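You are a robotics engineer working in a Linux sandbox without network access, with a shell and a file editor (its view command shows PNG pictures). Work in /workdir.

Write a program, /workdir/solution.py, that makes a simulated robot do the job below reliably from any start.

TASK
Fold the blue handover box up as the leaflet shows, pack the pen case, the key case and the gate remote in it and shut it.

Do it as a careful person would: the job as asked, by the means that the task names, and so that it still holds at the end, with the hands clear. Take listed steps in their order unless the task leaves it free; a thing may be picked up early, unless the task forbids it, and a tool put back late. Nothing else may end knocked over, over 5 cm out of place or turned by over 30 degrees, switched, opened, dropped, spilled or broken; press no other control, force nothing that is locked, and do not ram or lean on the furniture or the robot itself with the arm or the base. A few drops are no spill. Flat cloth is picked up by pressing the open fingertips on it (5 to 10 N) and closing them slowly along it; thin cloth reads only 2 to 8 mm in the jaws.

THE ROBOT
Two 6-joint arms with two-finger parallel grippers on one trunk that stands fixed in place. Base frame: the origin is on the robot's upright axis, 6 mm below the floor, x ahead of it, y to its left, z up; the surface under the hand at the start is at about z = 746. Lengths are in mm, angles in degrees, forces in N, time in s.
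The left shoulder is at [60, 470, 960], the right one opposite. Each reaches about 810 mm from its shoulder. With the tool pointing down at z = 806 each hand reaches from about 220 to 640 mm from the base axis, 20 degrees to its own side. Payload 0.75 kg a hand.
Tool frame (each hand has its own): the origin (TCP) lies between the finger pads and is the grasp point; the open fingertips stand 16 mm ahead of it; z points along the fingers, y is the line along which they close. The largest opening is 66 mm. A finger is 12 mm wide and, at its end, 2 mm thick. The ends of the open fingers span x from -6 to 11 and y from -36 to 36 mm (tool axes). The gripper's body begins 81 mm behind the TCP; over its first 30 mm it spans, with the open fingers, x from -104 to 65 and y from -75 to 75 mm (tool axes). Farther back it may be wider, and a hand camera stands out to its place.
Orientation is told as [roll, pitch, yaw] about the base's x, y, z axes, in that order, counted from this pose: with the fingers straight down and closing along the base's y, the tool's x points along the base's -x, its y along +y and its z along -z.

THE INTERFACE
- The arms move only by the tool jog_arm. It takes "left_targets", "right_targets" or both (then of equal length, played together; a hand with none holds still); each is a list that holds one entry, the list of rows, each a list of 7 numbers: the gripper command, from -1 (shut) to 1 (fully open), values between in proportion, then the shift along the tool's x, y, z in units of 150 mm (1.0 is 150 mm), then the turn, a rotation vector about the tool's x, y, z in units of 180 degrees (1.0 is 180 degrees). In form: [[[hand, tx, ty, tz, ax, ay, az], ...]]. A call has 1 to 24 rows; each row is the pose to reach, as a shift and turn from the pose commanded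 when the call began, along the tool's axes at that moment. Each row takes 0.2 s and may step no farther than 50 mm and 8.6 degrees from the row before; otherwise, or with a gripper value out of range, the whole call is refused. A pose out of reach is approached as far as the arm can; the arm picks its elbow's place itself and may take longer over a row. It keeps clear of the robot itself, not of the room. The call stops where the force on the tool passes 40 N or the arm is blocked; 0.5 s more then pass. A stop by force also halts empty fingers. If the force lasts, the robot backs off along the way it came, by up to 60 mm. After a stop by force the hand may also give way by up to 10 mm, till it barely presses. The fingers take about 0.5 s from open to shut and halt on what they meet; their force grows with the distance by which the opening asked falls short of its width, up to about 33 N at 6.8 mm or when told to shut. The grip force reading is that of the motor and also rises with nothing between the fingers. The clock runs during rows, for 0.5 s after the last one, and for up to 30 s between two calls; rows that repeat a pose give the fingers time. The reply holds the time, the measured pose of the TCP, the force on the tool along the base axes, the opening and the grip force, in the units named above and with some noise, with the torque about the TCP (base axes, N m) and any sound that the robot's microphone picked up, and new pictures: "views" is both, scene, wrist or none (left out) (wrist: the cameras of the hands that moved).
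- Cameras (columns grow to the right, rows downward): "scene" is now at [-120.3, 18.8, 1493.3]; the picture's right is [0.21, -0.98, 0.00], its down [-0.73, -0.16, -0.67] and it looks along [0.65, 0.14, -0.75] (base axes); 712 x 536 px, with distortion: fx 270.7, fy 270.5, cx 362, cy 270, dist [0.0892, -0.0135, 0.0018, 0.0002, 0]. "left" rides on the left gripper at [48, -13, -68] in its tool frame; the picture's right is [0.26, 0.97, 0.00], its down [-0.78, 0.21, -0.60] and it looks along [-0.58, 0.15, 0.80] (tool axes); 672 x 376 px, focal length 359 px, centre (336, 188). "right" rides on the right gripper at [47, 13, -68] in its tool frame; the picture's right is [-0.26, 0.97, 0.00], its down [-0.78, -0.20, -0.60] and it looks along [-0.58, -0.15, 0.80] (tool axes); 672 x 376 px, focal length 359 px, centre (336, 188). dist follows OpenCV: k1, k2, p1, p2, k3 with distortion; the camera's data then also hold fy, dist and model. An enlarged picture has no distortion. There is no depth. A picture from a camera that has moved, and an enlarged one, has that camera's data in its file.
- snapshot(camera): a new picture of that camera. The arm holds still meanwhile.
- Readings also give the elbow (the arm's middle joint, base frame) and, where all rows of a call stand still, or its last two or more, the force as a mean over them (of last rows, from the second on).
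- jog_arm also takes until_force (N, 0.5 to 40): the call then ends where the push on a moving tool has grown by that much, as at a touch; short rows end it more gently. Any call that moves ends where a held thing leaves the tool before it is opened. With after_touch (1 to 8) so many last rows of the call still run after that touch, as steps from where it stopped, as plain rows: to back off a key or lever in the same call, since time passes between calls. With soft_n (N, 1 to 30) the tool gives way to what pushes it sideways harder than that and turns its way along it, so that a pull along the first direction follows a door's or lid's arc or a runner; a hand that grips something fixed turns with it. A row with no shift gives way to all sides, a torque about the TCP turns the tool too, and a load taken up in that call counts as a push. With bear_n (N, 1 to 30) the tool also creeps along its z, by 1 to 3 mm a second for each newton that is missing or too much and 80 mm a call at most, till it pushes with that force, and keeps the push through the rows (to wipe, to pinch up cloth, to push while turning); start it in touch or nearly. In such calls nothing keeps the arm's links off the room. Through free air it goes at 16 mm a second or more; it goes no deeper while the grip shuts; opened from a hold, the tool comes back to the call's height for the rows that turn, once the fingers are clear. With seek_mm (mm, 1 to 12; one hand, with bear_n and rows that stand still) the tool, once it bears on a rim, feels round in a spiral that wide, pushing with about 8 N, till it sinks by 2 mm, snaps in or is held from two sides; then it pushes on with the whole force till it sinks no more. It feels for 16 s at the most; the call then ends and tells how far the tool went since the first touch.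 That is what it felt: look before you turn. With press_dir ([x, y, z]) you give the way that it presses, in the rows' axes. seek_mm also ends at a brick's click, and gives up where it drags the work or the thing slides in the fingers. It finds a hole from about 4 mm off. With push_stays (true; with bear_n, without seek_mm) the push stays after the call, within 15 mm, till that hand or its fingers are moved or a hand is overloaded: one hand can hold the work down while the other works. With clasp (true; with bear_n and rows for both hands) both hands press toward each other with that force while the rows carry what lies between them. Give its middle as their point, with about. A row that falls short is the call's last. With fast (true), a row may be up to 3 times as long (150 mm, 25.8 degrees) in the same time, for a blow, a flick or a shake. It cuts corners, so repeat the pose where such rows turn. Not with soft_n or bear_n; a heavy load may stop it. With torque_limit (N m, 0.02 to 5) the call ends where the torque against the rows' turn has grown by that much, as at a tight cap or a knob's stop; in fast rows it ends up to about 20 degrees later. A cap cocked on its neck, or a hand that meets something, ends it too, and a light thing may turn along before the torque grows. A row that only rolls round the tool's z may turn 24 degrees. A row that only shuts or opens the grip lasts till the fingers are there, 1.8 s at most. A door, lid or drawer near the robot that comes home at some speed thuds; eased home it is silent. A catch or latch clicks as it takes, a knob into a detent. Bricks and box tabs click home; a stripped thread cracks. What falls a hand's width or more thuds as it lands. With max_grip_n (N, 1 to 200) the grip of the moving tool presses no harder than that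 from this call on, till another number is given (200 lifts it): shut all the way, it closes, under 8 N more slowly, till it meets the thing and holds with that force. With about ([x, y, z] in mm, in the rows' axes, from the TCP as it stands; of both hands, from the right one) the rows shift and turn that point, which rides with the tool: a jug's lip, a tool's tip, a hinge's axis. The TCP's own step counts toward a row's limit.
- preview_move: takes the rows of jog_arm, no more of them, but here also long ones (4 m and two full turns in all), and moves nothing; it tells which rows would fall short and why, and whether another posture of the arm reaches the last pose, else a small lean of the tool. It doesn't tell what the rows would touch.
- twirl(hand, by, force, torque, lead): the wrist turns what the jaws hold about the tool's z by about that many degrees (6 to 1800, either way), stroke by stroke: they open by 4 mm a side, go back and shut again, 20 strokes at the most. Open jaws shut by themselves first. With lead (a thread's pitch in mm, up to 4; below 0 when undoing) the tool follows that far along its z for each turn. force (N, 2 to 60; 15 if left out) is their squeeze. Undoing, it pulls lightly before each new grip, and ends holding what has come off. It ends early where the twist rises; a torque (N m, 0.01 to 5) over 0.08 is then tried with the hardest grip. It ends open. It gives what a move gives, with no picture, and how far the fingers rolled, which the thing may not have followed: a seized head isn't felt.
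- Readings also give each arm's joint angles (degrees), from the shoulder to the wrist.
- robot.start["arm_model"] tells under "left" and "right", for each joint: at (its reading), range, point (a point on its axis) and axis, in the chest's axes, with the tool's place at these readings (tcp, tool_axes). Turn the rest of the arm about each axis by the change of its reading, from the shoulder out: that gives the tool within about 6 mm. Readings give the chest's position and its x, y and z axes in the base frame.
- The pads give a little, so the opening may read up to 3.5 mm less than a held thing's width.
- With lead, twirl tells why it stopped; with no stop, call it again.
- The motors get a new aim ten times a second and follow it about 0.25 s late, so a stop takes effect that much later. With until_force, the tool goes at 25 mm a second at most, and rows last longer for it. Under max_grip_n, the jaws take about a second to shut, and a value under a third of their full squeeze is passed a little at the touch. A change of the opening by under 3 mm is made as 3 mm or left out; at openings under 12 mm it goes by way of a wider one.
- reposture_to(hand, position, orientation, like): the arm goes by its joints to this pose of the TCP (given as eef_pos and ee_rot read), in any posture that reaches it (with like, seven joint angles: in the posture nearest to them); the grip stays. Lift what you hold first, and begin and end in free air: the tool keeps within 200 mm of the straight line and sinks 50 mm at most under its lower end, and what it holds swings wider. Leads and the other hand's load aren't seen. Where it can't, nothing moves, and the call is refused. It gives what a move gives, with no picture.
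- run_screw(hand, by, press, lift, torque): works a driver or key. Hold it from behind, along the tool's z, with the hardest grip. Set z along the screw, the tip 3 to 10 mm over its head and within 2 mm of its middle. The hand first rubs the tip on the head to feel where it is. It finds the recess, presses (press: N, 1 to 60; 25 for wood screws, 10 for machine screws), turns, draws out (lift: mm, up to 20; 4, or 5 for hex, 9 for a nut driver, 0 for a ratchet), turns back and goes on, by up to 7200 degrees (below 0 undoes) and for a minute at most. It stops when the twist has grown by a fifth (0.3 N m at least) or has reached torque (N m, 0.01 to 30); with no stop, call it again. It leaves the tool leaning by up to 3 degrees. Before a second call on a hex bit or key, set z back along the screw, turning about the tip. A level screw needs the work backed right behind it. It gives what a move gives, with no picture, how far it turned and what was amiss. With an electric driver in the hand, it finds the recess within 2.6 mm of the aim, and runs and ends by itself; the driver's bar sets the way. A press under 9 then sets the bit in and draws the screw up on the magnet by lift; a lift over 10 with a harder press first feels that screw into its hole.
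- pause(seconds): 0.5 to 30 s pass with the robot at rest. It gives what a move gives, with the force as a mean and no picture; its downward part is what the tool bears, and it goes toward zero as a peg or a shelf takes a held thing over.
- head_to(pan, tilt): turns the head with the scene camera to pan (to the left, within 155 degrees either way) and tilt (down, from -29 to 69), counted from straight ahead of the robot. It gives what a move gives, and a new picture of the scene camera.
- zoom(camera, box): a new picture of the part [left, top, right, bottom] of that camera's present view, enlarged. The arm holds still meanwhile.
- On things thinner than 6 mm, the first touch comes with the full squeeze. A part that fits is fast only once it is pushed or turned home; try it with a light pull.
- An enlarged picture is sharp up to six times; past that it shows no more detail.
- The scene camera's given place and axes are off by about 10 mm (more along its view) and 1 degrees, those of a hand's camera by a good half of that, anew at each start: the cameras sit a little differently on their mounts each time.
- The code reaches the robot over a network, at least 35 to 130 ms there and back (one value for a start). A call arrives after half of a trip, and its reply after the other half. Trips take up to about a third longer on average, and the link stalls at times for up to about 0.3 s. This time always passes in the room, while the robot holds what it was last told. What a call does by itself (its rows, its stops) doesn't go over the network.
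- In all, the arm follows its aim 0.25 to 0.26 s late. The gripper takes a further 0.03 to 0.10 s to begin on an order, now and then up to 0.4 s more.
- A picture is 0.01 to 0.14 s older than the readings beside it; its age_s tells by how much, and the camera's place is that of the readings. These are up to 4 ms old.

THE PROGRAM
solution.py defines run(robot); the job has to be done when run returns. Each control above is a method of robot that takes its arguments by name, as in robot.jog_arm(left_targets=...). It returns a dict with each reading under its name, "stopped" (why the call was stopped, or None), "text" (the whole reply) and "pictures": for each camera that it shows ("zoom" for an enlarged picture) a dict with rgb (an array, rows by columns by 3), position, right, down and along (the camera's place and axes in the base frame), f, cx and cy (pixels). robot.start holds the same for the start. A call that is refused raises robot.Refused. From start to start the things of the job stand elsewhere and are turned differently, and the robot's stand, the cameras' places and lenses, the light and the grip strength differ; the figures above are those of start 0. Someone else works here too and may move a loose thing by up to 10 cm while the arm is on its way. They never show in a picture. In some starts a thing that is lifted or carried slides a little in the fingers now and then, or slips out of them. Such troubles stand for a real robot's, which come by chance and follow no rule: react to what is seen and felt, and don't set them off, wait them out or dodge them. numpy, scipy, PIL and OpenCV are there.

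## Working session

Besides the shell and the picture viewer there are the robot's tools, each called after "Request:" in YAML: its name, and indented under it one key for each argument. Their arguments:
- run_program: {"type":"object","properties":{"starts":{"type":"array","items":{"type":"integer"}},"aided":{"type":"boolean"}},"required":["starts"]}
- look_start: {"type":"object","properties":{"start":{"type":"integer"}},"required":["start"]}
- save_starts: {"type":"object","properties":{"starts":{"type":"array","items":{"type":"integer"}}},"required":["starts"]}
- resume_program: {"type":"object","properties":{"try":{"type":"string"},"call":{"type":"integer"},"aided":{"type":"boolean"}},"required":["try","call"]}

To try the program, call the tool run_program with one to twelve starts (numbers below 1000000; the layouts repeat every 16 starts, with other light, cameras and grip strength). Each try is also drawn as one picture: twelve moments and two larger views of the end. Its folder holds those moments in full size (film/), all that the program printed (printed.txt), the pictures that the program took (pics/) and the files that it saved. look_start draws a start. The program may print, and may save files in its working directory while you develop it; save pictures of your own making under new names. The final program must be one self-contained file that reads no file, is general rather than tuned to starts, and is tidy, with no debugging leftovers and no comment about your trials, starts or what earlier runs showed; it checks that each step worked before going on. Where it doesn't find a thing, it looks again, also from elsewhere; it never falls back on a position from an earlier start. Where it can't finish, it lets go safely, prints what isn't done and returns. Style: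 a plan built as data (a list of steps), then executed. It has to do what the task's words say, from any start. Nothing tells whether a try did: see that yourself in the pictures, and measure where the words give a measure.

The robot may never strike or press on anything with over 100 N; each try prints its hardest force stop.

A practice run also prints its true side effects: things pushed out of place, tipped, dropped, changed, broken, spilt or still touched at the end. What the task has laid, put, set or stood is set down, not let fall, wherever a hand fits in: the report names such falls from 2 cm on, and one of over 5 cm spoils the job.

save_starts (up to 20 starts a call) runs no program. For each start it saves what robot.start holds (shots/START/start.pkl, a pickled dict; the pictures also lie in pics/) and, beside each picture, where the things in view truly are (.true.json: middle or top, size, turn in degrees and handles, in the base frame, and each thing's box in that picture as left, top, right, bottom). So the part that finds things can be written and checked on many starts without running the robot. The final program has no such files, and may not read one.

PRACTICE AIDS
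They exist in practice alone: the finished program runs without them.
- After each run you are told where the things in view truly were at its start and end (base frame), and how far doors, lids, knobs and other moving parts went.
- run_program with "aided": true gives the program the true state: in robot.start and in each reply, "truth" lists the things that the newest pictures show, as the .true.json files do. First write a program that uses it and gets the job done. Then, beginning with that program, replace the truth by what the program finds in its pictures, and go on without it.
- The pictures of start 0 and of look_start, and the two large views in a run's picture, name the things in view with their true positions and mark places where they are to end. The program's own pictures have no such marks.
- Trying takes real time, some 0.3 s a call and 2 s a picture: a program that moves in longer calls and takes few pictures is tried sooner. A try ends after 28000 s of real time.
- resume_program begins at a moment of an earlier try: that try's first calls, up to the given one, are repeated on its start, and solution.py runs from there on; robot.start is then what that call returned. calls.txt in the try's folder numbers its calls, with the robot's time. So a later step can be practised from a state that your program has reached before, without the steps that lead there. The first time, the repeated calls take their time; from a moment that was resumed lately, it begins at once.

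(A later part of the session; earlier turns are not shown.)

```bash
cd /workdir && cat src/f_stroke.py
```

```text
# ---------------------------------------------------------------- strokes and holds

MOST_STRAIN = 20.0


class Stance:
    """A way to hold the hand in a frame: the jaws close along its x, and the hand leans along its y by pitch.

    A key is (x, z, roll, opening, press, push): where the inner fingertip is, how far the hand is rolled over
    toward x, the jaws' opening, and the forces down and along x, which may be left out."""

    def __init__(self, frame, pitch=0.0, inner=1, twist=0.0):
        self.frame, self.pitch, self.inner, self.twist = frame, pitch, inner, twist

    def moved(self, T):
        return type(self)(T @ self.frame, self.pitch, self.inner, self.twist)

    def pose(self, x, z, roll, opening, *forces):
        R = spin(Y * roll) @ spin(X * self.pitch * (1 + self.twist * roll / 45)) @ tool_axes(-Z, X * self.inner)
        low_corner = 5 * R[:, 0] * np.sign(self.pitch) * self.inner
        return self.frame @ tool_at(vec(x, 0, z + 1.7 * max(0.0, sin(roll))) + low_corner, R, self.inner, opening)

    def path(self, *keys, spacing=3.01):
        """Goals from the first key through the others, close enough to follow in straight lines."""
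        keys, goals = [np.pad(key, (0, 6 - len(key))) for key in keys], []
        for a, b in zip(keys, keys[1:]):
            for key in np.linspace(a, b, 2 + int(np.abs(b - a).max() / spacing))[1:]:
                goals.append(Goal(self.pose(*key), key[3], self.frame[:3, :3] @ vec(key[5], 0, -key[4]), self.inner))
        return goals

    def tip(self, arm):
        return apply(inverse(self.frame), arm.tip(self.inner))

    def roll(self, arm):
        closing = self.frame[:3, :3].T @ arm.tool[:3, 1] * self.inner
        return heading(vec(closing[0], -closing[2]))


class Pivot(Stance):
    """A stance with the hand upright, in which a key's roll turns it about the inner fingertip instead."""

    def pose(self, x, z, roll, opening, *forces):
        return Stance(self.frame @ pose(spin(Z * roll)), inner=self.inner).pose(x, z, 4, opening)


def astride(angle, reach, opening):
    """Key with the jaws astride a panel that stands at this angle, and their tips this far from its crease."""
    return -reach * cos(angle) + opening / 2 * sin(angle), reach * sin(angle) + opening / 2 * cos(angle) - CARD / 2, angle - 90, opening


def shortfall(margin):
    return np.maximum(0, 10 - margin) ** 2 / 10


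class Stroke:
    """A hand's motion through keys at the box, and the stances in which it may be made.

    The first frame and pitch are preferred, and so is a distance from the shoulder within radii.
    The hand comes in along its fingers from back millimetres off."""

    def __init__(self, cell, arm, frames, keys, pitches=(0,), inners=(1, -1), twists=(0,), radii=(0, 999), back=0, kind=Stance):
        self.cell, self.arm, self.keys, self.radii, self.back = cell, arm, keys, radii, shift(-Z * back)
        self.stances = [kind(*choice) for choice in itertools.product(frames, pitches, inners, twists)]
        self.poses = np.array([[way.pose(*keys[0]) @ self.back] + [way.pose(*key) for key in keys] for way in self.stances])
        outline = np.vstack([part[:8] for part in arm.hand_parts(np.eye(4), keys[0][3])])
        self.corners = apply(self.poses[:, [0, len(keys) // 2, -1]], outline).reshape(len(self.stances), -1, 3)
        self.bias = np.array([abs(way.pitch - pitches[0]) / 40 + norm((way.frame - frames[0])[:3, 3]) / 25 for way in self.stances])
        # A stretched arm meters forces badly.
        self.elbow_share = 0.3 if max(map(len, keys)) > 4 else 0.7

    def strains(self, places):
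        """How awkward each stance is with the box at each of these places."""
        poses = places[:, None, None] @ self.poses
        q = self.arm.solve(poses)
        margin = np.minimum((q - JOINT_LOW) * (1, 1, 1, 1, 2, 1), JOINT_HIGH - q).min((2, 3))
        margin = np.minimum(margin, self.elbow_share * (q[..., 2].min(2) - JOINT_LOW[2]))
        radius = np.hypot(*(poses[:, :, 1, :2, 3] - self.arm.shoulder[:2]).T).T
        strain = self.bias + shortfall(margin) + ((radius - np.clip(radius, *self.radii)) / 25) ** 2
        strain += 100 * (np.abs(np.diff(q, axis=2)) > 120).any((2, 3))
        place, way = np.nonzero(strain < MOST_STRAIN)
        strain[place, way] += shortfall(self.cell.room(apply(places[place], self.corners[way])) - 5)
        return strain

    def easiest(self):
        strains = self.strains(self.cell.box.T[None])[0]
        if strains.min() > MOST_STRAIN:
            raise Trouble(f"the {self.arm.side} hand cannot get at the box")
        return np.argmin(strains + 0.002 * np.abs(self.arm.solve(self.cell.box.T @ self.poses[:, 0]) - self.arm.aim).sum(1))

    def begin(self, way=None):
        """Bring the hand to the first key, and return its stance in the room."""
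        way = self.easiest() if way is None else way
        stance = self.stances[way].moved(self.cell.box.T)
        print('  stroke', self.arm.side, stance.pitch, stance.inner, stance.twist, self.strains(self.cell.box.T[None])[0, way].round(1))  #DEV
        approach(self.cell, self.arm, stance.pose(*self.keys[0]), self.keys[0][3], self.back)
        return stance


def approach(cell, arm, T, opening, back=np.eye(4)):
    """Bring a hand to a pose at the box; after a long way, see first that the box is still there."""
    if arm.astray or norm(pose_vector(inverse(T) @ arm.target)) > 25:
        cell.go(arm, arm.raised(T @ back, cell.table + 62), opening)
        if not cell.hold:
            cell.check_box()
    arm.move(T, opening)
    arm.settle()


class Hold:
    """A hand's hold on the box: a grip on a wall, or shut fingertips pressed on the floor."""

    def __init__(self, stroke, way=None):
        self.cell, self.arm, self.stroke, self.opening = stroke.cell, stroke.arm, stroke, stroke.keys[0][3]
        self.way = stroke.easiest() if way is None else way
        self.arm.follow(stroke.begin(self.way).path(*stroke.keys))
        self.cell.hold, self.down = self, self.arm.target
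        if self.opening:
            clamp(self.arm)

    def carry(self, places):
        grip = inverse(self.cell.box.T) @ self.down
        self.down = places[-1] @ grip
        if self.opening:
            goals = [Goal(shift(Z * 4) @ T @ grip, 0) for T in places] + [Goal(self.down, 0)]
        else:
            goals = [Goal(T @ grip, 0, 2 * unit((T - last)[:3, 3]) - 10 * Z) for last, T in zip(places, places[1:])]
        self.arm.follow(goals)
        self.arm.settle(3)
        self.cell.box.T = places[-1]

    def lift(self, height, tilt):
        self.arm.move(shift(Z * height) @ about(self.arm.tip(), self.cell.box.T[:3, 0], tilt) @ self.down, pace=5, turn=1)

    def press(self, force):
        self.arm.follow([Goal(self.down, 0, force)] * 3, pace=4, turn=1)

    def release(self):
        self.cell.hold = None
        self.arm.unload()
        if self.opening:
            self.arm.jaws(self.opening, 3)
            self.arm.withdraw(60)
        else:
            self.arm.follow([Goal(shift(Z * height) @ self.arm.target, 0) for height in (2, 5, 10, 65)])


def clamp(arm, most=12):
    arm.jaws(0, 4, max_grip_n=200)
    note(CELL[0], 'clamp', arm)  #DEV
    if not 1 < arm.opening < most:
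        raise Trouble(f"the {arm.side} hand missed the card")


def floor_press(cell, roll=0):
    keys = [(44, 8, roll, 0), (44, 2, roll, 0), (44, 0, roll, 0), (44, 0, roll, 0, 10)]
    return Stroke(cell, cell.left, [cell.box.crease("back", 5)], keys, (0, -15, 15))


def side_grip(cell, s=-1):
    """A grip that also sets the side upright."""
    if cell.box.folds["side", s] < 60:
        return floor_press(cell)
    keys = [(15, 70, 0, 44), (16, 23, 0, 44), astride(94, 23, 44)]
    return Stroke(cell, cell.left, [cell.box.crease(("side", s), -10)], keys, s * vec(20, 8, 32, 42))


def front_grip(cell):
    return Stroke(cell, cell.right, [cell.box.crease("front", -10)], [(17.5, 62, 0, 28), (17.5, 14, 0, 28)], (-30, -20, -40, -48), (1,))


# Places of the box are searched on a grid of x, y and yaw; a step of it counts as much as this strain.
GRID_STEP = vec(15, 15, 10)
STEP_COST = 0.15 * np.linalg.norm(np.mgrid[-1:2, -1:2, -1:2], axis=0)


def places_around(T, turns):
    """Grid of poses with this one in its middle."""
    x, y, yaw = (np.mgrid[-13:14, -20:21, -turns:turns + 1].T * GRID_STEP).T
    places = np.zeros(x.shape + (4, 4)) + [T @ pose(spin(Z * turn)) for turn in yaw[0, 0]]
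    places[..., :2, 3] += np.stack([x, y], axis=-1)
    return places


def travel_costs(passable):
    """Cost of the cheapest way from the middle of a grid to each of its cells."""
    costs = np.full(passable.shape, np.inf)
    costs.flat[costs.size // 2] = 0 if passable.flat[costs.size // 2] else np.inf
    while True:
        spread = np.where(passable, grey_erosion(costs, structure=-STEP_COST, mode="nearest"), np.inf)
        if (spread == costs).all():
            return costs
        costs = spread


def cheapest_way(costs, end):
    """The cells from the middle of a grid to this one."""
    padded, cells = np.pad(costs, 1, constant_values=np.inf), [end]
    while costs[cells[0]] > 0:
        around = padded[tuple(slice(i, i + 3) for i in cells[0])] + 0.99 * STEP_COST
        cells.insert(0, tuple(np.add(cells[0], np.unravel_index(around.argmin(), around.shape)) - 1))
    return tuple(np.transpose(cells))


def plan_move(cell, grip, strokes, bound):
    """The grip's stance and the places along the way to where strain and travel add up to least, if that is under bound."""
    grid = places_around(cell.box.T, 20 if grip.keys[0][3] else 0)
    places, middle = grid.reshape(-1, 4, 4), grid[..., 0, 0].size // 2
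    overhang = outside(cell.table_top, apply(places, cell.box.solids()[0])).max(1)
    chosen = np.flatnonzero(overhang <= max(0, overhang[middle]))
    room = np.full(len(places), -99.0)
    room[chosen] = cell.room(apply(places[chosen], cell.box.rim()[::9]))
    chosen = np.flatnonzero(room >= min(12, room[middle] - 1))
    gripping = np.full((len(places), len(grip.stances)), np.inf)
    gripping[chosen] = grip.strains(places[chosen])
    ways = [cell.hold.way] if cell.hold else range(len(grip.stances))
    costs = [travel_costs(gripping[:, way].reshape(grid.shape[:3]) < max(8, min(MOST_STRAIN, gripping[middle, way] + 1))) for way in ways]
    totals = np.array([cost.ravel() + gripping[:, way] + gripping[middle, way] / 2 for way, cost in zip(ways, costs)]) + shortfall(room - 10)
    order, best = np.argsort(totals.min(0)), None
    for chosen in np.array_split(order, len(order) // 400):
        sums = totals[:, chosen].min(0)
        if sums[0] >= bound:
            break
        sums += sum(stroke.strains(places[chosen]).min(1) for stroke in strokes)
        if sums.min() < bound:
            bound, best = sums.min(), chosen[sums.argmin()]
    if best is None:
        return None, []
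    index = totals[:, best].argmin()
    print('  plan', round(bound, 1), places[best][:2, 3].round(), round(heading(places[best][:, 0])), [round(float(s.strains(places[[best]]).min()), 1) for s in (grip, *strokes)])  #DEV
    return ways[index], grid[cheapest_way(costs[index], np.unravel_index(best, grid.shape[:3]))]


def hold_for(cell, grip, *strokes):
    """Take hold of the box by this grip, and bring it to where these strokes come easily."""
    way, places = plan_move(cell, cell.hold.stroke if cell.hold else grip, strokes, 3 * MOST_STRAIN)
    hold = cell.hold or Hold(grip, way)
    if len(places) > 1:
        hold.carry(places)
    cell.look()
    return hold


def place_for(cell, grip, *strokes, bearable=1.0):
    """Leave the box lying free where these strokes come easily. Returns whether a hand had to be laid on it."""
    strain = sum(stroke.strains(cell.box.T[None]).min() for stroke in strokes)
    if strain > bearable:
        way, places = plan_move(cell, cell.hold.stroke if cell.hold else grip, strokes, strain - bearable * (not cell.hold))
        if len(places) > 1:
            (cell.hold or Hold(grip, way)).carry(places)
    if not cell.hold:
        return False
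    cell.hold.release()
    cell.look()
    return True
```

```bash
cd /workdir && cat src/c_box.py src/e_cell.py
```

```text
# ---------------------------------------------------------------- the box
# Box frame: origin in the middle of the floor panel, y toward the lid, z up.

CARD = 3.0
SIDE_X, WALL_Y, EAR_Y, WING_X = 94.0, 79.0, 75.5, 89.7
SIDE_H, WALL_H, TOP_W, INNER_H, LID_L, WING_H, FLAP_H = 50.8, 51.5, 6.7, 48.6, 147.9, 42.8, 42.8


def mirrored(half):
    return half + [(-x, y) for x, y in reversed(half)]


def blank_panels():
    """name: (parent, a point on the crease, the crease's axis, outline), all on the flat blank."""
    panels = {
        "floor": (None, None, None, mirrored([(94, -79), (94, 79)])),
        "front": ("floor", (0, -79), -X, mirrored([(95.7, -130.5), (95.7, -79)])),
        "top": ("front", (0, -130.5), -X, mirrored([(90.8, -137.2), (91, -130.5)])),
        "inner": ("top", (0, -137.2), -X, mirrored([(33.8, -185.8), (36.2, -188.8), (67.3, -188.8),
                                                    (69.4, -185.8), (88.2, -185.8), (90.8, -137.2)])),
        "back": ("floor", (0, 79), X, mirrored([(94.3, 79), (94.3, 130.5)])),
        "lid": ("back", (0, 130.5), X, mirrored([(90, 130.5), (90, 278.4)])),
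        "flap": ("lid", (0, 278.4), X, mirrored([(84.9, 278.4), (73.2, 321.2)])),
    }
    for s in (-1, 1):
        def outline(*points):
            return [(s * x, y) for x, y in points][::s]

        panels["side", s] = ("floor", (s * SIDE_X, 0), -s * Y, outline((94, -75.7), (144.8, -75.7), (144.8, 75.7), (94, 75.7)))
        panels["front ear", s] = (("side", s), (0, -EAR_Y), -X,
                                  outline((97, -75.5), (97, -135.5), (133, -135.5), (142.9, -115.3), (142.9, -75.5)))
        panels["back ear", s] = (("side", s), (0, EAR_Y), X,
                                 outline((142.9, 75.5), (142.9, 114.2), (133, 134), (97, 134), (97, 75.5)))
        panels["wing", s] = ("lid", (s * WING_X, 0), -s * Y,
                             outline((90, 136.6), (98, 138.4), (106.2, 143.8), (114.5, 152.6), (122.9, 165.1),
                                     (132.5, 183.3), (132.5, 254.9), (90, 271.6)))
    return panels


PANELS = blank_panels()
NAMES = list(PANELS)
OUTLINES = [np.array(p[3], np.float32) for p in PANELS.values()]
SLOTS = [np.array([(s * 33.5, -74.9), (s * 33.5, -70.3), (s * 70, -70.3), (s * 70, -74.9)][::s], np.float32) for s in (-1, 1)]


def panel_map():
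    """Which panel lies at each half millimetre of the flat blank (-1 for none)."""
    chart = np.full((1200, 800), -1, np.int32)
    for index, outline in list(enumerate(OUTLINES)) + [(-1, slot) for slot in SLOTS]:
        cv2.fillPoly(chart, [np.round((outline + 200) * 2).astype(np.int32)], index)
    return chart


PANEL_MAP = panel_map()


def panel_at(points):
    cells = np.clip(np.round((points[..., :2] + 200) * 2), 0, (799, 1199)).astype(int)
    return PANEL_MAP[cells[..., 1], cells[..., 0]]


def edge_samples():
    """Samples along the outlines: panel, whether the card is cut there, place, and outward direction."""
    samples = []
    for index, outline in list(enumerate(OUTLINES)) + [(0, slot) for slot in SLOTS]:
        for a, b in zip(outline, np.roll(outline, -1, axis=0)):
            count = int(norm(b - a) / 3)
            out = unit(vec(b[1] - a[1], a[0] - b[0]))
            for share in (np.arange(count) + 0.5) / max(count, 1):
                point = a + (b - a) * share
                samples.append((index, panel_at(point + out) < 0, *point, 0, *out, 0))
    samples = np.array(samples)
    return samples[:, 0].astype(int), samples[:, 1] > 0, samples[:, 2:5], samples[:, 5:]


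EDGE_PANEL, EDGE_CUT, EDGE_POINT, EDGE_OUT = edge_samples()


def face_points(outline):
    """Points all over a panel, its rim included."""
    rim = [np.linspace(a, b, 2 + int(norm(b - a) / 3)) for a, b in zip(outline, np.roll(outline, -1, axis=0))]
    grid = np.mgrid[-150:150:4, -190:324:4].reshape(2, -1).T.astype(float)
    inside = grid[[cv2.pointPolygonTest(outline, tuple(point), False) > 0 for point in grid]]
    return np.pad(np.vstack(rim + [inside]), ((0, 0), (0, 1)))


FACE_POINTS = [face_points(outline) for outline in OUTLINES]


def carried_by(name):
    """Indices of the panels that move with this panel's crease."""
    return [NAMES.index(name)] + [i for child in NAMES if PANELS[child][0] == name for i in carried_by(child)]


class Box:
    """Pose of the box and the angles of its creases."""

    def __init__(self, T, folds=None):
        self.T = T
        self.folds = dict(folds or dict.fromkeys(NAMES[1:], 0.0))

    def folded(self, changes):
        return Box(self.T, {**self.folds, **changes})

    def at(self, x, y, z):
        return apply(self.T, (x, y, z))

    def frames(self):
        """For each panel, the pose that takes flat blank coordinates to the room."""
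        frames = {"floor": self.T}
        for name in NAMES[1:]:
            parent, point, axis, _ = PANELS[name]
            frames[name] = frames[parent] @ about(vec(*point, 0), axis, self.folds[name])
        return frames

    def crease(self, name, along=0.0):
        """Frame at a crease, in the box's frame: on the parent panel's inner face, x toward that panel, y along the crease."""
        parent, point, axis, _ = PANELS[name]
        flat = pose(np.stack([np.cross(axis, Z), axis, Z], axis=1), vec(*point, CARD / 2) + np.abs(axis) * along)
        return inverse(self.T) @ self.frames()[parent] @ flat

    def solids(self):
        """Corners of each panel in the box's frame."""
        frames = Box(np.eye(4), self.folds).frames().values()
        return [apply(T, np.pad(outline, ((0, 0), (0, 1)))) for T, outline in zip(frames, OUTLINES)]

    def rim(self):
        """Points along the cut edges, in the box's frame."""
        frames = np.array(list(Box(np.eye(4), self.folds).frames().values()))[EDGE_PANEL]
        return apply(frames, EDGE_POINT[:, None])[EDGE_CUT, 0]

    def points(self, without=()):
        """Points all over the card, but for the panels with these indices."""
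        return np.vstack([apply(T, FACE_POINTS[index]) for index, T in enumerate(self.frames().values()) if index not in without])

    def raised_points(self, without=()):
        """Points all over the card that stands up from the table."""
        points = self.points(without)
        return points[points[:, 2] > self.T[2, 3] + 2.5]

    def cast(self, eye, rays):
        """First panel that each ray from eye meets (-1 for none), and how many ray lengths away."""
        panel, depth = np.full(len(rays), -1), np.full(len(rays), np.inf)
        for index, T in enumerate(self.frames().values()):
            origin, way = apply(inverse(T), eye), rays @ T[:3, :3]
            along = (np.sign(origin[2]) * CARD / 2 - origin[2]) / (way[:, 2] + 1e-9)
            hit = (along > 0) & (along < depth) & (panel_at(origin + way * along[:, None]) == index)
            panel[hit], depth[hit] = index, along[hit]
        return panel, depth


# ---------------------------------------------------------------- the work place

TABLE_GUESS = 742.0
MAT = block((-210, 210), (-210, 210), (0,))
TABLE_ROUND_MAT = block((-232, 400), (-480, 480), (-50, 50))
TRAY_FLOOR = 5.0
TRAY_RIM = [block(xs, ys, (TRAY_FLOOR, 10)) for s in (-1, 1) for xs, ys in (((84 * s, 90 * s), (-105, 105)), ((-90, 90), (99 * s, 105 * s)))]
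# What the hands and the box keep clear of. The robot's own plate is given from between its shoulders.
LOADED_TRAY = sections((-50, (-90, 90), (-105, 105)), (10, (-90, 90), (-105, 105)), (25, (-80, 80), (-80, 80)))
LEAFLET_STAND = sections((-50, (-25, 300), (-320, 320)), (275, (95, 300), (-320, 320)))
ROBOT_PLATE = block((-80, 122), (-600, 600), (-185, -110))


class Cell:
    """The robot, and what it knows of the things on the table."""

    def __init__(self, robot):
        self.robot = robot
        self.arms = self.left, self.right = Arm(robot, "left"), Arm(robot, "right")
        self.left.partner, self.right.partner = self.right, self.left
        self.head = robot.start["pictures"]["scene"]
        self.head_pose = camera_pose(self.head)
        self.table = TABLE_GUESS
        self.box = Box(shift((425, 100, TABLE_GUESS)))
        self.table_top = self.tray = self.hold = None
        self.obstacles, self.white = {}, {}

    def plate(self):
        return ROBOT_PLATE + np.mean([arm.shoulder + arm.base for arm in self.arms], axis=0)

    def head_view(self, picture):
        view = View(picture, self.head_pose)
        view.hide(self.left.solids() + self.right.solids() + [self.plate()])
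        return view

    def overview(self):
        return self.head_view(self.robot.snapshot(camera="scene")["pictures"]["scene"])

    def close_up(self, points):
        """Enlarged picture from the head that holds all these points."""
        pixels = View(self.head, self.head_pose).project(points)
        size = self.head["rgb"].shape[1::-1]
        corners = np.clip([pixels.min(0) - 7, pixels.max(0) + 8], 0, size)
        return self.head_view(self.robot.zoom(camera="scene", box=[int(v) for v in corners.ravel()])["pictures"]["zoom"])

    def hand_view(self, arm):
        return View(self.robot.snapshot(camera=arm.side)["pictures"][arm.side], arm.tool @ arm.mount)

    def table_colour(self, views):
        """Colour of the bare table in these pictures of one camera."""
        around = np.vstack([view.from_above(view.rgb, self.box.T[:3, 3] - (150, 500, 0), (200, 70), 5) for view in views]).reshape(-1, 3)
        return np.median(around[(np.ptp(around, axis=1) < 0.33 * around.max(1)) & (around.max(1) > 80)], axis=0)

    def free_arms(self):
        return [arm for arm in self.arms if not self.hold or arm is not self.hold.arm]

    def room(self, points):
        """How far these points, or each set in a stack of them, stay from the things round the box."""
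        return np.min([np.full(points.shape[:-2], 99.0)] + [outside(planes, points).min(-1) for planes in self.obstacles.values()], axis=0)

    def go(self, arm, goal, opening, least=30):
        """Swing an arm to goal, as low as the box and the things round it allow, but this far above the table."""
        card = self.box.raised_points()[::3]

        def gap(height):
            return min(min(arm.clearance(card, T, OPEN) - 12, self.room(np.vstack(arm.hand_parts(T, OPEN))))
                       for T in arm.route(goal, height, 16))

        arm.swing(goal, opening, max(self.table + np.arange(least, 300, 25), key=lambda height: min(8, gap(height)) - height / 50))

    def park(self, *arms):
        """Take arms up and to their own sides, out of the head's view."""
        for arm in arms:
            rest = pose(TOOL_DOWN, arm.shoulder + vec(250, np.sign(arm.shoulder[1]) * 60, 110))
            if norm((rest - arm.target)[:3, 3]) > 60:
                self.go(arm, rest, OPEN, 70)

    def sight_blank(self):
        """Pose of the flat blank as the head sees it."""
        T = find_box(self.overview(), self.box, 600)
        if T is None:
            raise Trouble("the flat blank is not in view")
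        view = self.close_up(apply(T, EDGE_POINT))
        view.T = inverse(T) @ self.head_pose
        if fit_camera(view) is None:
            raise Trouble("the blank's outline does not fit")
        return self.head_pose @ inverse(view.T)

    def box_view(self, loose):
        spread = self.box.folded({name: angles[0] for name, angles in loose.items()})
        return self.close_up(apply(self.box.T, np.vstack(self.box.solids() + spread.solids())))

    def look(self, loose=None):
        """Bring the model of the box up to date: as things are, then with the hands away, then searching all round."""
        loose = loose or {}
        for attempt in range(3):
            if attempt:
                self.park(*self.free_arms())
            if attempt == 2:
                found = find_box(self.overview(), self.box, 300)
                self.box.T = self.box.T if found is None else found
            view = self.box_view(loose)
            box = track(view, self.box, loose)
            seen = Edges(view, box).agree(110) and all(Edges(view, box, carried_by(name)).agree(0 if attempt else 12, 0.3) for name in loose)
            looked(self, view, box, loose, seen)  #DEV
            if seen:
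                self.box = box
                return
        raise Trouble("the box does not look as it should")

    def angle(self, name, low, high):
        """Look, and tell the angle of a crease that may be anywhere in this range."""
        self.look({name: (low, high)})
        return self.box.folds[name]

    def check_box(self):
        """Make sure that the box still lies where it did."""
        view = self.box_view({})
        box = track(view, self.box, {})
        edges, moved = Edges(view, box), norm(pose_vector(inverse(self.box.T) @ box.T))
        looked(self, view, box, None, edges.agree(0) and moved < 3)  #DEV
        if len(edges.points) > 110 and (moved > 3 or not edges.agree(0)):
            raise Trouble("the box was moved")


def find_the_blank(cell):
    """Find the flat blank, and take the table's height and the head's tilt from it."""
    cell.park(*cell.arms)
    for pan, tilt in ((8, 48), (30, 48), (-15, 48)):
        cell.head = cell.robot.head_to(pan=pan, tilt=tilt)["pictures"]["scene"]
        cell.head_pose = camera_pose(cell.head)
        try:
            T = cell.sight_blank()
        except Trouble:
            continue
        cell.box = Box(level(T))
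        cell.head_pose = cell.box.T @ inverse(T) @ cell.head_pose
        cell.table = T[2, 3] - CARD / 2
        return
    raise Trouble("the flat blank was not found")


def map_the_table(cell):
    """Find the mat under the box, the foot of the leaflet's stand behind it, and the tray."""
    cell.park(*cell.free_arms())
    centre = cell.box.at(0, 0, -CARD / 2)
    view = cell.close_up(block((210, 800), (-480, 620), (cell.table,)))
    cell.white["scene"] = cell.table_colour([view])
    hue, saturation, brightness = view.colours(cell.white["scene"])
    brown = (hue > 21) & (hue < 50) & (saturation > 0.25)
    pale = ~brown & (view.card < 0.3) & (brightness > 0.65)
    mat_score, mat = outline_fit(view, 1.0 * brown - pale, [MAT], centre, 220, 5.0, range(-50, 40, 2), 20)
    tray_score, tray = outline_fit(view, 2.0 * brown - 1, TRAY_RIM, mat[:3, 3], 560, 3.0, range(0, 180, 3), 6)
    print('map', round(mat_score, 2), mat[:2, 3], round(heading(mat[:, 0])), round(tray_score, 2), tray[:2, 3], round(heading(tray[:, 0])))  #DEV
    if mat_score < 0.1 or tray_score < 0.3:
        raise Trouble("the mat or the tray was not found")
    grid = np.insert(np.mgrid[60:232:4, -192:193:4].T, 2, 0, axis=2)
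    covered = np.maximum(view.sample(pale.astype(np.float32), view.project(apply(mat, grid)), 0), grid[..., 0] > 210)
    beyond = grid[cv2.morphologyEx(covered, cv2.MORPH_OPEN, np.ones((3, 3))) > 0.5]
    foot, turn = max(((beyond @ spin(Z * turn)[:, 0]).min(), turn) for turn in range(-15, 16))
    print('stand', foot, turn)  #DEV
    cell.tray, cell.table_top = tray, planes_of(apply(mat, TABLE_ROUND_MAT))
    cell.obstacles = {"tray": planes_of(apply(tray, LOADED_TRAY)), "plate": planes_of(cell.plate()),
                      "stand": planes_of(apply(mat @ pose(spin(Z * turn)) @ shift(X * foot), LEAFLET_STAND))}


def survey_poses(cell, arm, centre):
    """Varied tool poses from which the hand camera looks at a point."""
    out = unit((centre - arm.shoulder) * (1, 1, 0))
    across = np.cross(Z, out)
    poses = []
    for lean, cant, yaw, distance in ((0, 0, 0, 380), (20, 20, 60, 330), (50, -15, 130, 340), (20, -20, 90, 300),
                                      (-10, 15, 10, 290), (15, -15, -60, 380), (35, 15, -110, 300)):
        for extra in range(0, 60, 5):
            R = spin(-across * (lean + extra * 0.4)) @ spin(out * cant) @ spin(Z * (heading(out) + yaw)) @ TOOL_DOWN
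            sight = R @ unit(arm.mount[:3, 2] - 0.15 * arm.mount[:3, 1])
            T = pose(R, centre - out * extra * 2 - sight * (distance + 3 * extra) - R @ arm.mount[:3, 3])
            T[2, 3] = max(T[2, 3], cell.table + 130, 990 if T[0, 3] < 280 else 0)
            if arm.margin(T) > 8 and cell.room(np.vstack(arm.hand_parts(T, OPEN))) > 40:
                poses.append(T)
                break
    return poses


def calibrate(cell, side):
    """Find the arm's joint offsets and camera mount from pictures of the flat blank."""
    arm = getattr(cell, side)
    shots = []
    cell.look()
    for T in survey_poses(cell, arm, cell.box.at(0, 40, 0)):
        cell.go(arm, T, OPEN, 90)
        shots.append((arm.joints(), cell.hand_view(arm)))
    cell.park(arm)
    cell.check_box()
    cell.white[side] = cell.table_colour([view for _, view in shots])
    arm.mount = mount = fit_mount([view for _, view in shots], arm.mount)
    for _ in range(2):
        fits = []
        for q, view in shots:
            view.T = inverse(cell.box.T) @ arm.true_pose(q) @ arm.mount
            weight = fit_camera(view)
            if weight is not None:
                fits.append((q, cell.box.T @ view.T, weight))

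        def misfit(x):
            arm.offsets, arm.base, arm.mount = x[:6], x[6:9], about(TIP, x[9:], 1) @ mount
            return np.concatenate([x / np.repeat((2.5, 15, 0.2), (6, 3, 3))] + [
                weight @ pose_vector(inverse(T) @ arm.true_pose(q) @ arm.mount) for q, T, weight in fits])

        misses = misfit(least_squares(misfit, np.zeros(12), loss="soft_l1").x)[12:]
    print('calib', side, len(shots), len(fits), arm.offsets, arm.base, np.abs(misses).reshape(-1, 6).max(1))  #DEV
    if len(fits) < 4 or np.median(np.abs(misses)) > 2:
        raise Trouble(f"the {side} hand's pictures of the blank do not agree")
```

```bash
cd /workdir && cat src/h_pack.py src/i_run.py && cat dev/dbg.py && cat dev/lg.sh dev/mk.sh
```

```text
# ---------------------------------------------------------------- packing

class Item:
    """A thing to pack. Its frame lies under its middle, with x across it and y along it."""

    def __init__(self, name, width, length, height, corner, spot, coloured):
        self.name, self.width, self.coloured = name, width, coloured
        core = block(*np.outer(vec(width - 1, length - 1, height) / 2 - corner, (-1, 1)))
        self.solid = rounded(core, corner) + Z * height / 2
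        self.spot = pose(spin(Z * 90), (*spot, CARD / 2))

    def fit(self, view, white, T, span, turns, cell):
        """Score and pose of the best match within span of a pose, turned from it by one of turns."""
        votes = 2.0 * binary_fill_holes(self.coloured(*view.colours(white))) - 1
        return outline_fit(view, votes, [self.solid], T[:3, 3], span, cell, heading(T[:, 0]) + np.array(turns), 12)


PEN_CASE = Item("pen case", 36, 135, 20, 2, (0, 29), lambda hue, sat, light: (hue > -25) & (hue < 10) & (sat > 0.15))
KEY_CASE = Item("key case", 38, 74, 20, 6, (-41, -24), lambda hue, sat, light: (hue > 10) & (hue < 22) & (sat > 0.35))
REMOTE = Item("gate remote", 36, 66, 18, 5, (43, -24), lambda hue, sat, light: (sat < 0.25) & (light < 0.62))


def resting(cell, T):
    """This pose set down on what is under it: the box's floor, the tray or the table."""
    in_box = (np.abs(apply(inverse(cell.box.T), T[:3, 3])[:2]) < (SIDE_X, WALL_Y)).all()
    on_tray = outside(cell.obstacles["tray"], T[:3, 3]) < 0
    return shift(Z * (cell.table + (CARD if in_box else TRAY_FLOOR * on_tray) - T[2, 3])) @ T


def sight_item(cell, item, view, camera, T, span):
    """Pose of an item that a picture shows within span of this pose, or None."""
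    T = item.fit(view, cell.white[camera], resting(cell, T), span, range(-90, 90, 5), 2.5)[1]
    score, T = item.fit(view, cell.white[camera], resting(cell, T), 10, range(-5, 6), 1.0)
    sighted(cell, item, view, camera, score, T)  #DEV
    return resting(cell, T) if score > 0.55 else None


def sight_from_head(cell, item, T, span):
    view = cell.close_up(T[:3, 3] + block(*[(-span - 60, span + 60)] * 2, (0, 25)))
    return sight_item(cell, item, view, "scene", T, span)


def sight_from_hand(cell, arm, item, T, span):
    view = cell.hand_view(arm)
    view.hide([finger[:12] for finger in arm.hand_parts(arm.tool, arm.opening)[:2]])
    return sight_item(cell, item, view, arm.side, T, span)


def sightings(cell, item):
    """Looks for an item, one after the other: in the box, on the tray, all round them, then with a hand's camera."""
    yield sight_from_head(cell, item, cell.box.T, 75)
    yield sight_from_head(cell, item, cell.tray, 100)
    between = blend(cell.tray, cell.box.T, 0.3)
    yield sight_from_head(cell, item, between, 300)
    for centre in (cell.tray, cell.box.T):
        for T in survey_poses(cell, cell.right, centre[:3, 3])[:2]:
            cell.go(cell.right, T, OPEN, 90)
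            yield sight_from_hand(cell, cell.right, item, centre, 200)


def find_item(cell, item):
    cell.park(*cell.arms)
    cell.look()
    for T in sightings(cell, item):
        if T is not None:
            return T
    raise Trouble(f"the {item.name} was not found")


def handling(cell, arm, item, frame, roll, pitch, inner):
    """Stroke down to an item that lies in this frame, and up again."""
    wide = item.width + 12
    tilted = frame @ pose(spin(Y * roll), (0, 0, 6 + abs(roll) / 7))
    stroke = Stroke(cell, arm, [tilted], [(wide / 2, z, 0, wide) for z in (64, 0, 64)], (pitch,), (inner,))
    card, T = cell.box.raised_points(), cell.box.T @ stroke.poses[0, 2]
    room = min(np.vstack(arm.hand_parts(T, wide)[2:])[:, 2].min() - cell.table - 25, arm.clearance(card, T))
    stroke.bias += 3 * max(0, -arm.clearance(card, T, item.width)) + shortfall(room) + abs(roll) / 12 + abs(pitch) / 80
    return stroke


class Transfer:
    """The ways in which either hand can take an item, by its long sides, from a pose to its spot in the box."""

    def __init__(self, cell, item, T):
        self.cell, self.item, self.T, self.ways = cell, item, T, []
        for arm, *lean in itertools.product(cell.arms, (0, 11, -11, 20, -20), (0, 14, -14, 27, -27, 40, -40), (1, -1)):
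            strain = handling(cell, arm, item, inverse(cell.box.T) @ T, *lean).strains(cell.box.T[None]).min()
            for spot in (item.spot, item.spot @ pose(spin(Z * 180))) if strain < 12 else ():
                putting = handling(cell, arm, item, spot, *lean)
                putting.bias += strain
                if putting.bias < 15:
                    self.ways.append((putting, spot))
        if not self.ways:
            raise Trouble(f"the {item.name} lies out of reach")

    def strains(self, places):
        return np.hstack([putting.strains(places) for putting, _ in self.ways])

    def check_held(self, arm):
        if abs(arm.opening - self.item.width) > 8:
            raise Trouble(f"the {self.item.name} is not in the hand")

    def pick(self, arm, grip):
        cell, item = self.cell, self.item
        cell.go(arm, arm.raised(self.T @ grip @ shift((35, 0, -70)), cell.table + 70), OPEN)
        T = sight_from_hand(cell, arm, item, self.T, 15)
        if T is None:
            raise Trouble(f"the {item.name} was moved")
        arm.move(shift(Z * 28) @ T @ grip, item.width + 16)
        arm.settle()
        arm.move(T @ grip, pace=5)
        arm.settle(2, 2)
        arm.jaws(0, 6, max_grip_n=22)
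        note(cell, 'picked', arm)  #DEV
        arm.move(shift(Z * 15) @ T @ grip)
        self.check_held(arm)

    def put(self, arm, down):
        self.cell.go(arm, shift(Z * 60) @ down, 0, 66)
        arm.settle()
        self.check_held(arm)
        arm.follow([Goal(shift(Z * 8) @ down, 0), Goal(shift(Z * 3) @ down, 0), Goal(down, 0), Goal(down, 0, -3 * Z)])
        note(self.cell, 'put', arm)  #DEV
        arm.follow([Goal(down, 0)] + [Goal(down, self.item.width + 10)] * 3)
        arm.move(shift(Z * 60) @ down)

    def make(self):
        putting, spot = self.ways[self.strains(self.cell.box.T[None]).argmin()]
        print('  transfer', putting.stances[0].pitch, putting.stances[0].inner, self.strains(self.cell.box.T[None]).min().round(1), putting.arm.side, round(np.degrees(np.arcsin(putting.stances[0].frame[2, 0]))))  #DEV
        self.pick(putting.arm, inverse(spot) @ putting.poses[0, 2])
        self.put(putting.arm, self.cell.box.T @ putting.poses[0, 2])


def pack(cell, *items):
    for item in items:
        for _ in range(6):
            T = find_item(cell, item)
            miss = inverse(cell.box.T @ item.spot) @ T
            if np.abs(miss[:2, 3]).max() < 9 and abs(wrap(heading(miss[:, 0]), 180)) < 9:
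                break
            transfer = Transfer(cell, item, T)
            if not place_for(cell, front_grip(cell), transfer, bearable=3):
                transfer.make()
        else:
            raise Trouble(f"the {item.name} does not lie in its place")


# ---------------------------------------------------------------- shutting

def behind_lid(back, lid, reach, roll=-45, opening=0, press=0):
    """Key with a fingertip on the outside of the lid, this far from its hinge, for these angles of back wall and lid."""
    x, z = WALL_H * vec(-cos(back), sin(back)) + astride(back + lid, reach, -CARD)[:2]
    return x, z, roll, opening, press


# The right hand first keeps the box from sliding, then makes way and tucks the flap in.
STEADYING = [(4, 66, -45, 0), (4, 58, -45, 0), (4, 53, -45, 0), (4, 53, -45, 0, 14)]
MAKING_WAY = [(4, 54, -45, 0), (0, 59, -45, 0), (-30, 62, -45, 0), (-35, 86, -45, 0)]
TUCKING = [(x, z, -45, 0, 0, push) for x, z, push in ((-35, 86, 0), (-10, 86, 2), (5, 83, 5), (18, 80, 7),
                                                      (16, 72, 7), (16, 64, 7), (16, 58, 7), (5, 60, 0), (-30, 70, 0))]
# The left hand spans the hinge with open jaws, so that the box stays put under the tucking.
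SPANNING = [behind_lid(90, *key) for key in ((54, 100, -30), (60, 80, -22), (66, 52, -15), (66, 52, -15, OPEN), (66, 52, -28, OPEN))]
LOWERING = [behind_lid(90, lid, 52, roll, OPEN, press) for lid, roll, press in (
    (66, -28, 0), (70, -25, 0), (74, -22, 0), (78, -18, 0), (90, -8, 0), (90, -8, 20))]


def swing_lid_shut(cell):
    back, lid = cell.box.folds["back"] - 14, cell.box.folds["lid"]
    raising = [behind_lid(back, lid, 190)] + [behind_lid(min(90, angle - lid), max(lid, angle - 90), 124)
                                              for angle in np.linspace(back + lid, 130, 12)]
    raising += [behind_lid(90, 50, 115, -35), SPANNING[0]]
    at_lid = Stroke(cell, cell.left, [cell.box.crease("back")], raising + LOWERING, (0, 10, -10))
    at_flap = Stroke(cell, cell.right, [cell.box.crease("front")], STEADYING + TUCKING, (0, -10, 10, -20))
    place_for(cell, front_grip(cell), at_lid, at_flap)
    left, right, front = cell.left, cell.right, at_flap.begin()
    right.follow(front.path(*STEADYING))
    rear = at_lid.begin()
    left.follow(rear.path(*raising, spacing=6))
    note(cell, 'raised', left, rear.inner)  #DEV
    right.unload()
    right.follow(front.path(*MAKING_WAY, spacing=6))
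    right.settle()
    left.follow(rear.path(*SPANNING, spacing=5))
    left.settle()
    note(cell, 'spanned', left, rear.inner, 'sh')  #DEV
    right.follow(front.path(*TUCKING[:4]))
    note(cell, 'pushed', right, 0, 's')  #DEV
    for step in range(3):
        right.follow(front.path(*TUCKING[3 + step:5 + step]))
        left.follow(rear.path(*LOWERING[step:step + 2]))
    right.follow(front.path(*TUCKING[6:]))
    note(cell, 'tucked', left, rear.inner)  #DEV
    left.follow(rear.path(*LOWERING[3:]))
    left.hold(10)
    note(cell, 'pressed', left, rear.inner)  #DEV
    left.unload()
    left.follow(rear.path(behind_lid(90, 90, 52, -8, OPEN), (50, 62, -4, OPEN), (46, 80, -4, OPEN), spacing=2))
    cell.park(right, left)


def shut_lid(cell):
    for _ in range(4):
        cell.look({"back": (21, 99), "lid": (-6, 105)})
        if cell.box.folds["back"] + cell.box.folds["lid"] > 174:
            return
        swing_lid_shut(cell)
        cell.box = cell.box.folded({"back": 88, "lid": 92})
    raise Trouble("the lid does not stay shut")


# ---------------------------------------------------------------- the plan

PLAN = [
    ("find the flat blank", find_the_blank),
    ("find the tray and the leaflet's stand", map_the_table),
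    ("calibrate the left hand", calibrate, "left"),
    ("calibrate the right hand", calibrate, "right"),
    ("raise the box's left side", raise_side, -1),
    ("crease the left side well", overbend_side, -1),
    ("raise the box's right side", raise_side, 1),
    ("crease the right side well", overbend_side, 1),
    ("turn in the left back ear", turn_ear_in, ("back ear", -1), 84, 152),
    ("turn in the left front ear", turn_ear_in, ("front ear", -1), 80, 146),
    ("turn in the right front ear", turn_ear_in, ("front ear", 1), 80, 146),
    ("turn in the right back ear", turn_ear_in, ("back ear", 1), 84, 152),
    ("set the right side upright again", straighten_side, 1),
    ("raise the front wall", raise_front),
    ("roll the inner wall over into its slots", lock_front),
    ("square the left back ear", turn_ear_in, ("back ear", -1), 83, 146),
    ("square the right back ear", turn_ear_in, ("back ear", 1), 83, 146),
    ("raise the back wall", raise_back),
    ("fold in the lid's left wing", fold_wing, -1),
    ("fold in the lid's right wing", fold_wing, 1),
    ("fold in the lid's flap", fold_flap),
    ("pack the pen case", pack, PEN_CASE),
    ("pack the key case", pack, KEY_CASE),
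    ("pack the gate remote", pack, REMOTE),
    ("see that all three lie in the box", pack, PEN_CASE, KEY_CASE, REMOTE),
    ("shut the lid", shut_lid),
]


def let_go(cell):
    """Free both hands from whatever they hold or touch, and take them away."""
    cell.hold = None
    for arm in sorted(cell.arms, key=lambda arm: -arm.tip()[2]):
        for _ in range(3):
            try:
                arm.recover()
                if arm.tip()[2] < cell.table + 220:
                    if arm.grip == 0 and arm.opening > 25:
                        arm.move(shift(Z * (cell.table + 12 - arm.tip()[2])) @ arm.target, pace=5)
                    arm.jaws(min(OPEN, arm.opening + 12), 3)
                    arm.withdraw(60)
                cell.park(arm)
                break
            except (Trouble, cell.robot.Refused) as trouble:
                print(f"While letting go: {trouble}")


def carry_out(cell, what, step, *arguments):
    """Do one step of the plan, beginning it afresh after trouble. Returns whether it is done."""
    for _ in range(4):
        try:
            step(cell, *arguments)
            return True
        except (Trouble, cell.robot.Refused) as trouble:
            print(f"While trying to {what}: {trouble}")
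            troubled(cell)  #DEV
            let_go(cell)
    return False


def run(robot):
    cell = Cell(robot)
    for number, entry in enumerate(PLAN):
        if not carry_out(cell, *entry):
            print("Not done:", "; ".join(what for what, *_ in PLAN[number:]))
            return
    print("The box is folded, packed and shut.")
import sys,pickle,time,glob
np.set_printoptions(suppress=True,linewidth=220,precision=1)
TN={'left side':('side',-1),'right side':('side',1),'left front ear':('front ear',-1),'right front ear':('front ear',1),'left back ear':('back ear',-1),'right back ear':('back ear',1),'front wall':'front','wall top':'top','inner wall':'inner','back wall':'back','lid':'lid','lid flap':'flap','left lid wing':('wing',-1),'right lid wing':('wing',1)}
SH={('side',-1):'L',('side',1):'R',('front ear',-1):'LF',('front ear',1):'RF',('back ear',-1):'LB',('back ear',1):'RB','front':'F','top':'T','inner':'I','back':'B','lid':'lid','flap':'flap',('wing',-1):'LW',('wing',1):'RW'}
VERBOSE=0
class Spy:
    """Development wrapper: logs extra reply text, keeps the newest truth."""
    def __init__(s,robot):
        s._r=robot;s.start=robot.start;s.Refused=robot.Refused;s.n=0;s.folds={};s.seen={};s.box=None;s.clock=0;s.things={};s._truth(robot.start)
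        sys.stdout=open('log.txt','w',buffering=1)
    def _truth(s,r):
        if r.get('truth'):
            s.seen={TN[t['name'][18:]]:t['now'] for t in r['truth'] if t['name'][18:] in TN};s.folds.update(s.seen)
            s.things.update({t['name']:t for t in r['truth']});s.box=s.things.get('blue handover box')
    def __getattr__(s,k):
        def f(**kw):
            r=getattr(s._r,k)(**kw);s.n+=1;s._truth(r);s.clock=r.get('clock',s.clock)
            if k in('jog_arm','reposture_to','pause'):
                for l in r['text'].split('\n'):
                    if not l.startswith(('left_','right_','chest','head','clock','left joints','right joints','stops so far')):print('  TXT',s.n,l[:260])
            return r
        return f
    def tr(s,all=False):
        if not s.box:return ''
        old=s.__dict__.setdefault('old',{});ks=[k for k in SH if k in s.folds and (all or abs(s.folds[k]-old.get(k,0))>.9)];old.update({k:s.folds[k] for k in ks})
        return f"box{[int(v) for v in s.box['centre']]},{s.box['yaw']:.0f},t{s.box['tilt']} "+' '.join(f"{SH[k]}{'=' if k in s.seen else '~'}{s.folds[k]:.1f}" for k in ks)
def note(cell,tag,arm=None,finger=0,pic=None):
    r=cell.robot;arm=arm or cell.left;B=inverse(cell.box.T)
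    if pic and 'w' in pic: draw(cell,cell.hand_view(arm),tag)
    if pic and 's' in pic: draw(cell,cell.close_up(apply(cell.box.T,[(x,y,z) for x in(-130,130) for y in ((-140,140) if 'l' not in pic else (-100,300)) for z in (0,70 if 'h' not in pic else 200)])),tag)
    if pic and 'o' in pic:
        o=cell.left if arm is cell.right else cell.right;v=View(r.start['pictures'].get(o.side) or dict(rgb=np.zeros((2,2,3)),f=359,cx=336,cy=188),o.tool@o.mount);c=v.project(arm.tip(-finger));k=70
        draw(cell,View(r.zoom(camera=o.side,box=[int(v) for v in np.clip([c[0]-k,c[1]-k*.6,c[0]+k,c[1]+k*.6],0,[672,376]*2)])['pictures']['zoom'],v.T),tag)
    print(f'[{r.n} {r.clock:.0f}s] {tag}','tip',apply(B,arm.tip(finger)),'F',B[:3,:3]@arm.force,'w',arm.opening,arm.reply[arm.side+'_finger_force'],r.tr())
CELL=[None]
import io
class _P(pickle.Pickler):
    def persistent_id(s,o):
        if isinstance(o,Spy):return 'robot'
        if isinstance(o,type) and globals().get(o.__name__) is o and o.__name__ in('Cell','Arm','Box','Hold','Stroke','Stance'):return o.__name__
def save(cell,tag):
    r=cell.robot
    with open(f'state_{tag}.pkl','wb') as f:_P(f).dump((cell,r.n,r.folds,r.things))
    print(f'SAVED {tag} at call {r.n}')
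def load(robot,path):
    class U(pickle.Unpickler):
        def persistent_load(s,k):return robot if k=='robot' else globals()[k]
    cell,n,f,t=U(open('/workdir/runs/'+path,'rb')).load();robot.n=n;robot.folds={**f,**robot.folds};robot.things={**t,**robot.things};CELL[0]=cell
    if 'left_eef_pos' in robot.start:cell.left.hear(robot.start)
    return cell
def troubled(cell):
    r=cell.robot;r.troubles=r.__dict__.get('troubles',0)+1;note(cell,'trouble',None,0,'slh')
    if r.troubles>MAXT:raise Exception('too many troubles')
MAXT=6
def sighted(cell,item,view,camera,score,T):
    import os;os.makedirs('my',exist_ok=True);r=cell.robot;im=np.ascontiguousarray(view.picture['rgb'][...,::-1])
    cv2.polylines(im,[cv2.convexHull(view.project(apply(T,item.solid)).astype(np.int32))],True,(0,255,0),1)
    name=f"my/{r.n:04d}_item";pickle.dump((view.picture,view.T,view.hidden>0,item.name,cell.white[camera],T),open(name+'.pkl','wb'));cv2.imwrite(name+'.png',im)
    t=r.things.get(item.name);L=inverse(cell.box.T)@T
    print(f'[{r.n}] sight',item.name,camera,round(score,2),*((T[:3,3],round(wrap(heading(T[:,1]),180)),'inbox',L[:2,3],'true',t and (np.add(t['centre'],cell.right.base).round(),t['yaw'])) if score>.35 else ()))
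def play_plan(robot,cell=None,first=0,last=99):
    cell=CELL[0]=cell or Cell(robot)
    for i,e in enumerate(PLAN):
        if first<=i<=last:
            t=time.process_time();print(f'== {i}',e[0])
            ok=carry_out(cell,*e);print(f'   cpu {time.process_time()-t:.0f} clock {robot.clock:.0f}',robot.tr())
            if not ok:print('NOT DONE');return
            save(cell,str(i))
    print('ALL DONE',robot.tr(1))
def draw(cell,view,tag,box=None):
    import os;os.makedirs('my',exist_ok=True);r=cell.robot;box=box or cell.box
    name=f"my/{r.n:03d}_{tag.replace(' ','_')}";pickle.dump((view.picture,view.T,box.T,box.folds,r.folds,r.box,[(a.tool,a.opening,a.joints()) for a in(cell.left,cell.right)]),open(name+'.pkl','wb'))
    im=np.ascontiguousarray(view.picture['rgb'][...,::-1])
    for T,o in zip(box.frames().values(),OUTLINES):
        for a,b in zip(o,np.roll(o,-1,0)):
            n=int(norm(b-a)/5)+2
            for p in view.project(apply(T,np.c_[np.linspace(a,b,n),np.full(n,1.5)])):
                if np.abs(p).max()<2000:cv2.circle(im,(int(p[0]*8),int(p[1]*8)),4,(0,255,255),-1,cv2.LINE_AA,3)
    cv2.imwrite(name+'.png',im)
def servo_log(a,options):
    with open('servo.pkl','ab') as f:
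        q=a.joints();P,A,T=a.links(q);F=a.force;M=np.array(a.reply[a.side+'_torque'])
        pickle.dump(dict(n=a.robot.n,side=a.side,cmd=a.angles(a.command),q=q,aim=a.aim,way=a.way,load=a.load(q),tau=np.cross(A,T[:3,3]-P)@F/1000+A@M,F=F,M=M,opt=options,stopped=a.reply['stopped']),f)
def experiment(f):
    def run(robot):
        robot=Spy(robot)
        try: f(robot)
        except Exception:
            import traceback;print(traceback.format_exc()[-700:])
        robot.head_to(pan=120,tilt=0)
    return run
def true_box(things,folds):
    """Box from truth (pivots and centre), in the true base frame."""
    b=things['blue handover box'];P=[(None,vec(0,0,0),b['centre'])]
    for t in things.values():
        k=TN.get(t['name'][18:])
        if k in('front','back','top','inner','lid','flap') or k and k[0]=='side':P.append((PANELS[k][0],vec(*PANELS[k][1],0),t['pivot']))
        if k:P.append((k,vec(*(OUTLINES[NAMES.index(k)].min(0)+OUTLINES[NAMES.index(k)].max(0))/2,0),t['centre']))
    mk=lambda x:Box(pose(spin(Z*x[3]),x[:3])).folded(folds)
    def f(x):
        F=mk(x).frames();return np.concatenate([apply(F[k or 'floor'],p)-q for k,p,q in P]+[[x[3]-b['yaw']]])
    return mk(least_squares(f,[*b['centre'],b['yaw']],loss='soft_l1',f_scale=.5).x)
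def sync(cell,show=True):
    r=cell.robot;r.things={};r.snapshot(camera='scene');fixB(r);tb=true_box(r.things,r.folds)
    if not hasattr(cell,'W'):cell.W=cell.box.T@inverse(tb.T)
    T=cell.W@tb.T;T[2,3]=cell.box.T[2,3];cell.box=Box(T,tb.folds)
    if show:print(f'[{r.n}] sync',r.tr())
def fixB(r):
    t=r.things.get('blue handover box lid')
    if t and 'back' not in r.seen:
        c=spin(Z*-r.box['yaw'])@(np.array(t['centre'])-r.box['centre']);L=r.folds['lid']
        r.folds['back']=round(heading(vec(c[1]-79,c[2]))-heading(vec(51.5+74*cos(L),74*sin(L))),1)
def paint(v,box):
    im=np.ascontiguousarray(v.picture['rgb'][...,::-1])
    e=Edges(v,box);m=e.misses(4)
    for p,k in zip(e.pixels[::2],m[::2]):cv2.circle(im,(int(p[0]*8),int(p[1]*8)),6,(0,255,0) if abs(k)<1.8 else (0,0,255),-1,cv2.LINE_AA,3)
    return im
def looked(cell,view,box,loose,seen):
    import os;os.makedirs('my',exist_ok=True);r=cell.robot;e=Edges(view,box);g=np.abs(e.misses(3))<1.8
    name=f"my/{r.n:04d}";pickle.dump((view.picture,view.T,view.hidden>0,cell.box.T,cell.box.folds,loose,dict(r.folds)),open(name+'.pkl','wb'));cv2.imwrite(name+'.png',paint(view,box))
    if loose is None and seen:return
    print(f'[{r.n} {r.clock:.0f}s] look','' if seen else 'FAILED',f'{g.sum()}/{len(g)}',box.T[:2,3].round(),round(heading(box.T[:,0])),' '.join(f"{SH[k]}={box.folds[k]:.1f}"+(f"({r.folds[k]:.1f})" if k in r.seen else '') for k in SH if k in (loose or ()) or k in r.seen and abs(r.folds[k]-box.folds[k])>5 or abs(box.folds[k]-cell.box.folds[k])>3))
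#!/bin/bash
# dev/lg.sh run_start firststep laststep [pattern] : part of a log
cd /workdir; D=$(ls -d runs/$1* | head -1)
awk -v a=$2 -v b=$3 '/^== /{s=$2} s>=a && s<=b' $D/log.txt | grep -v '^SAVED\|^   cpu' | grep -E "${4:-.}" | sed -E 's/ +/ /g; s/\[ /[/g; s/ \]/]/g; s/, 7[0-9][0-9]\]/]/; s/,t0//; s/\(the readings are from after the stop\)//; s/; the commanded pose is now the measured one//' | sed -E "s/ [0-9]+s\]/]/; s/box\[[^]]*\],-?[0-9]+ /${BOX:+&}/" | cut -c1-190
#!/bin/bash
# dev/mk.sh < experiment  : solution.py = src + dbg + experiment
cd /workdir; cat > dev/exp.py; cat src/*.py dev/dbg.py dev/exp.py > solution.py; python3 -m py_compile solution.py
```

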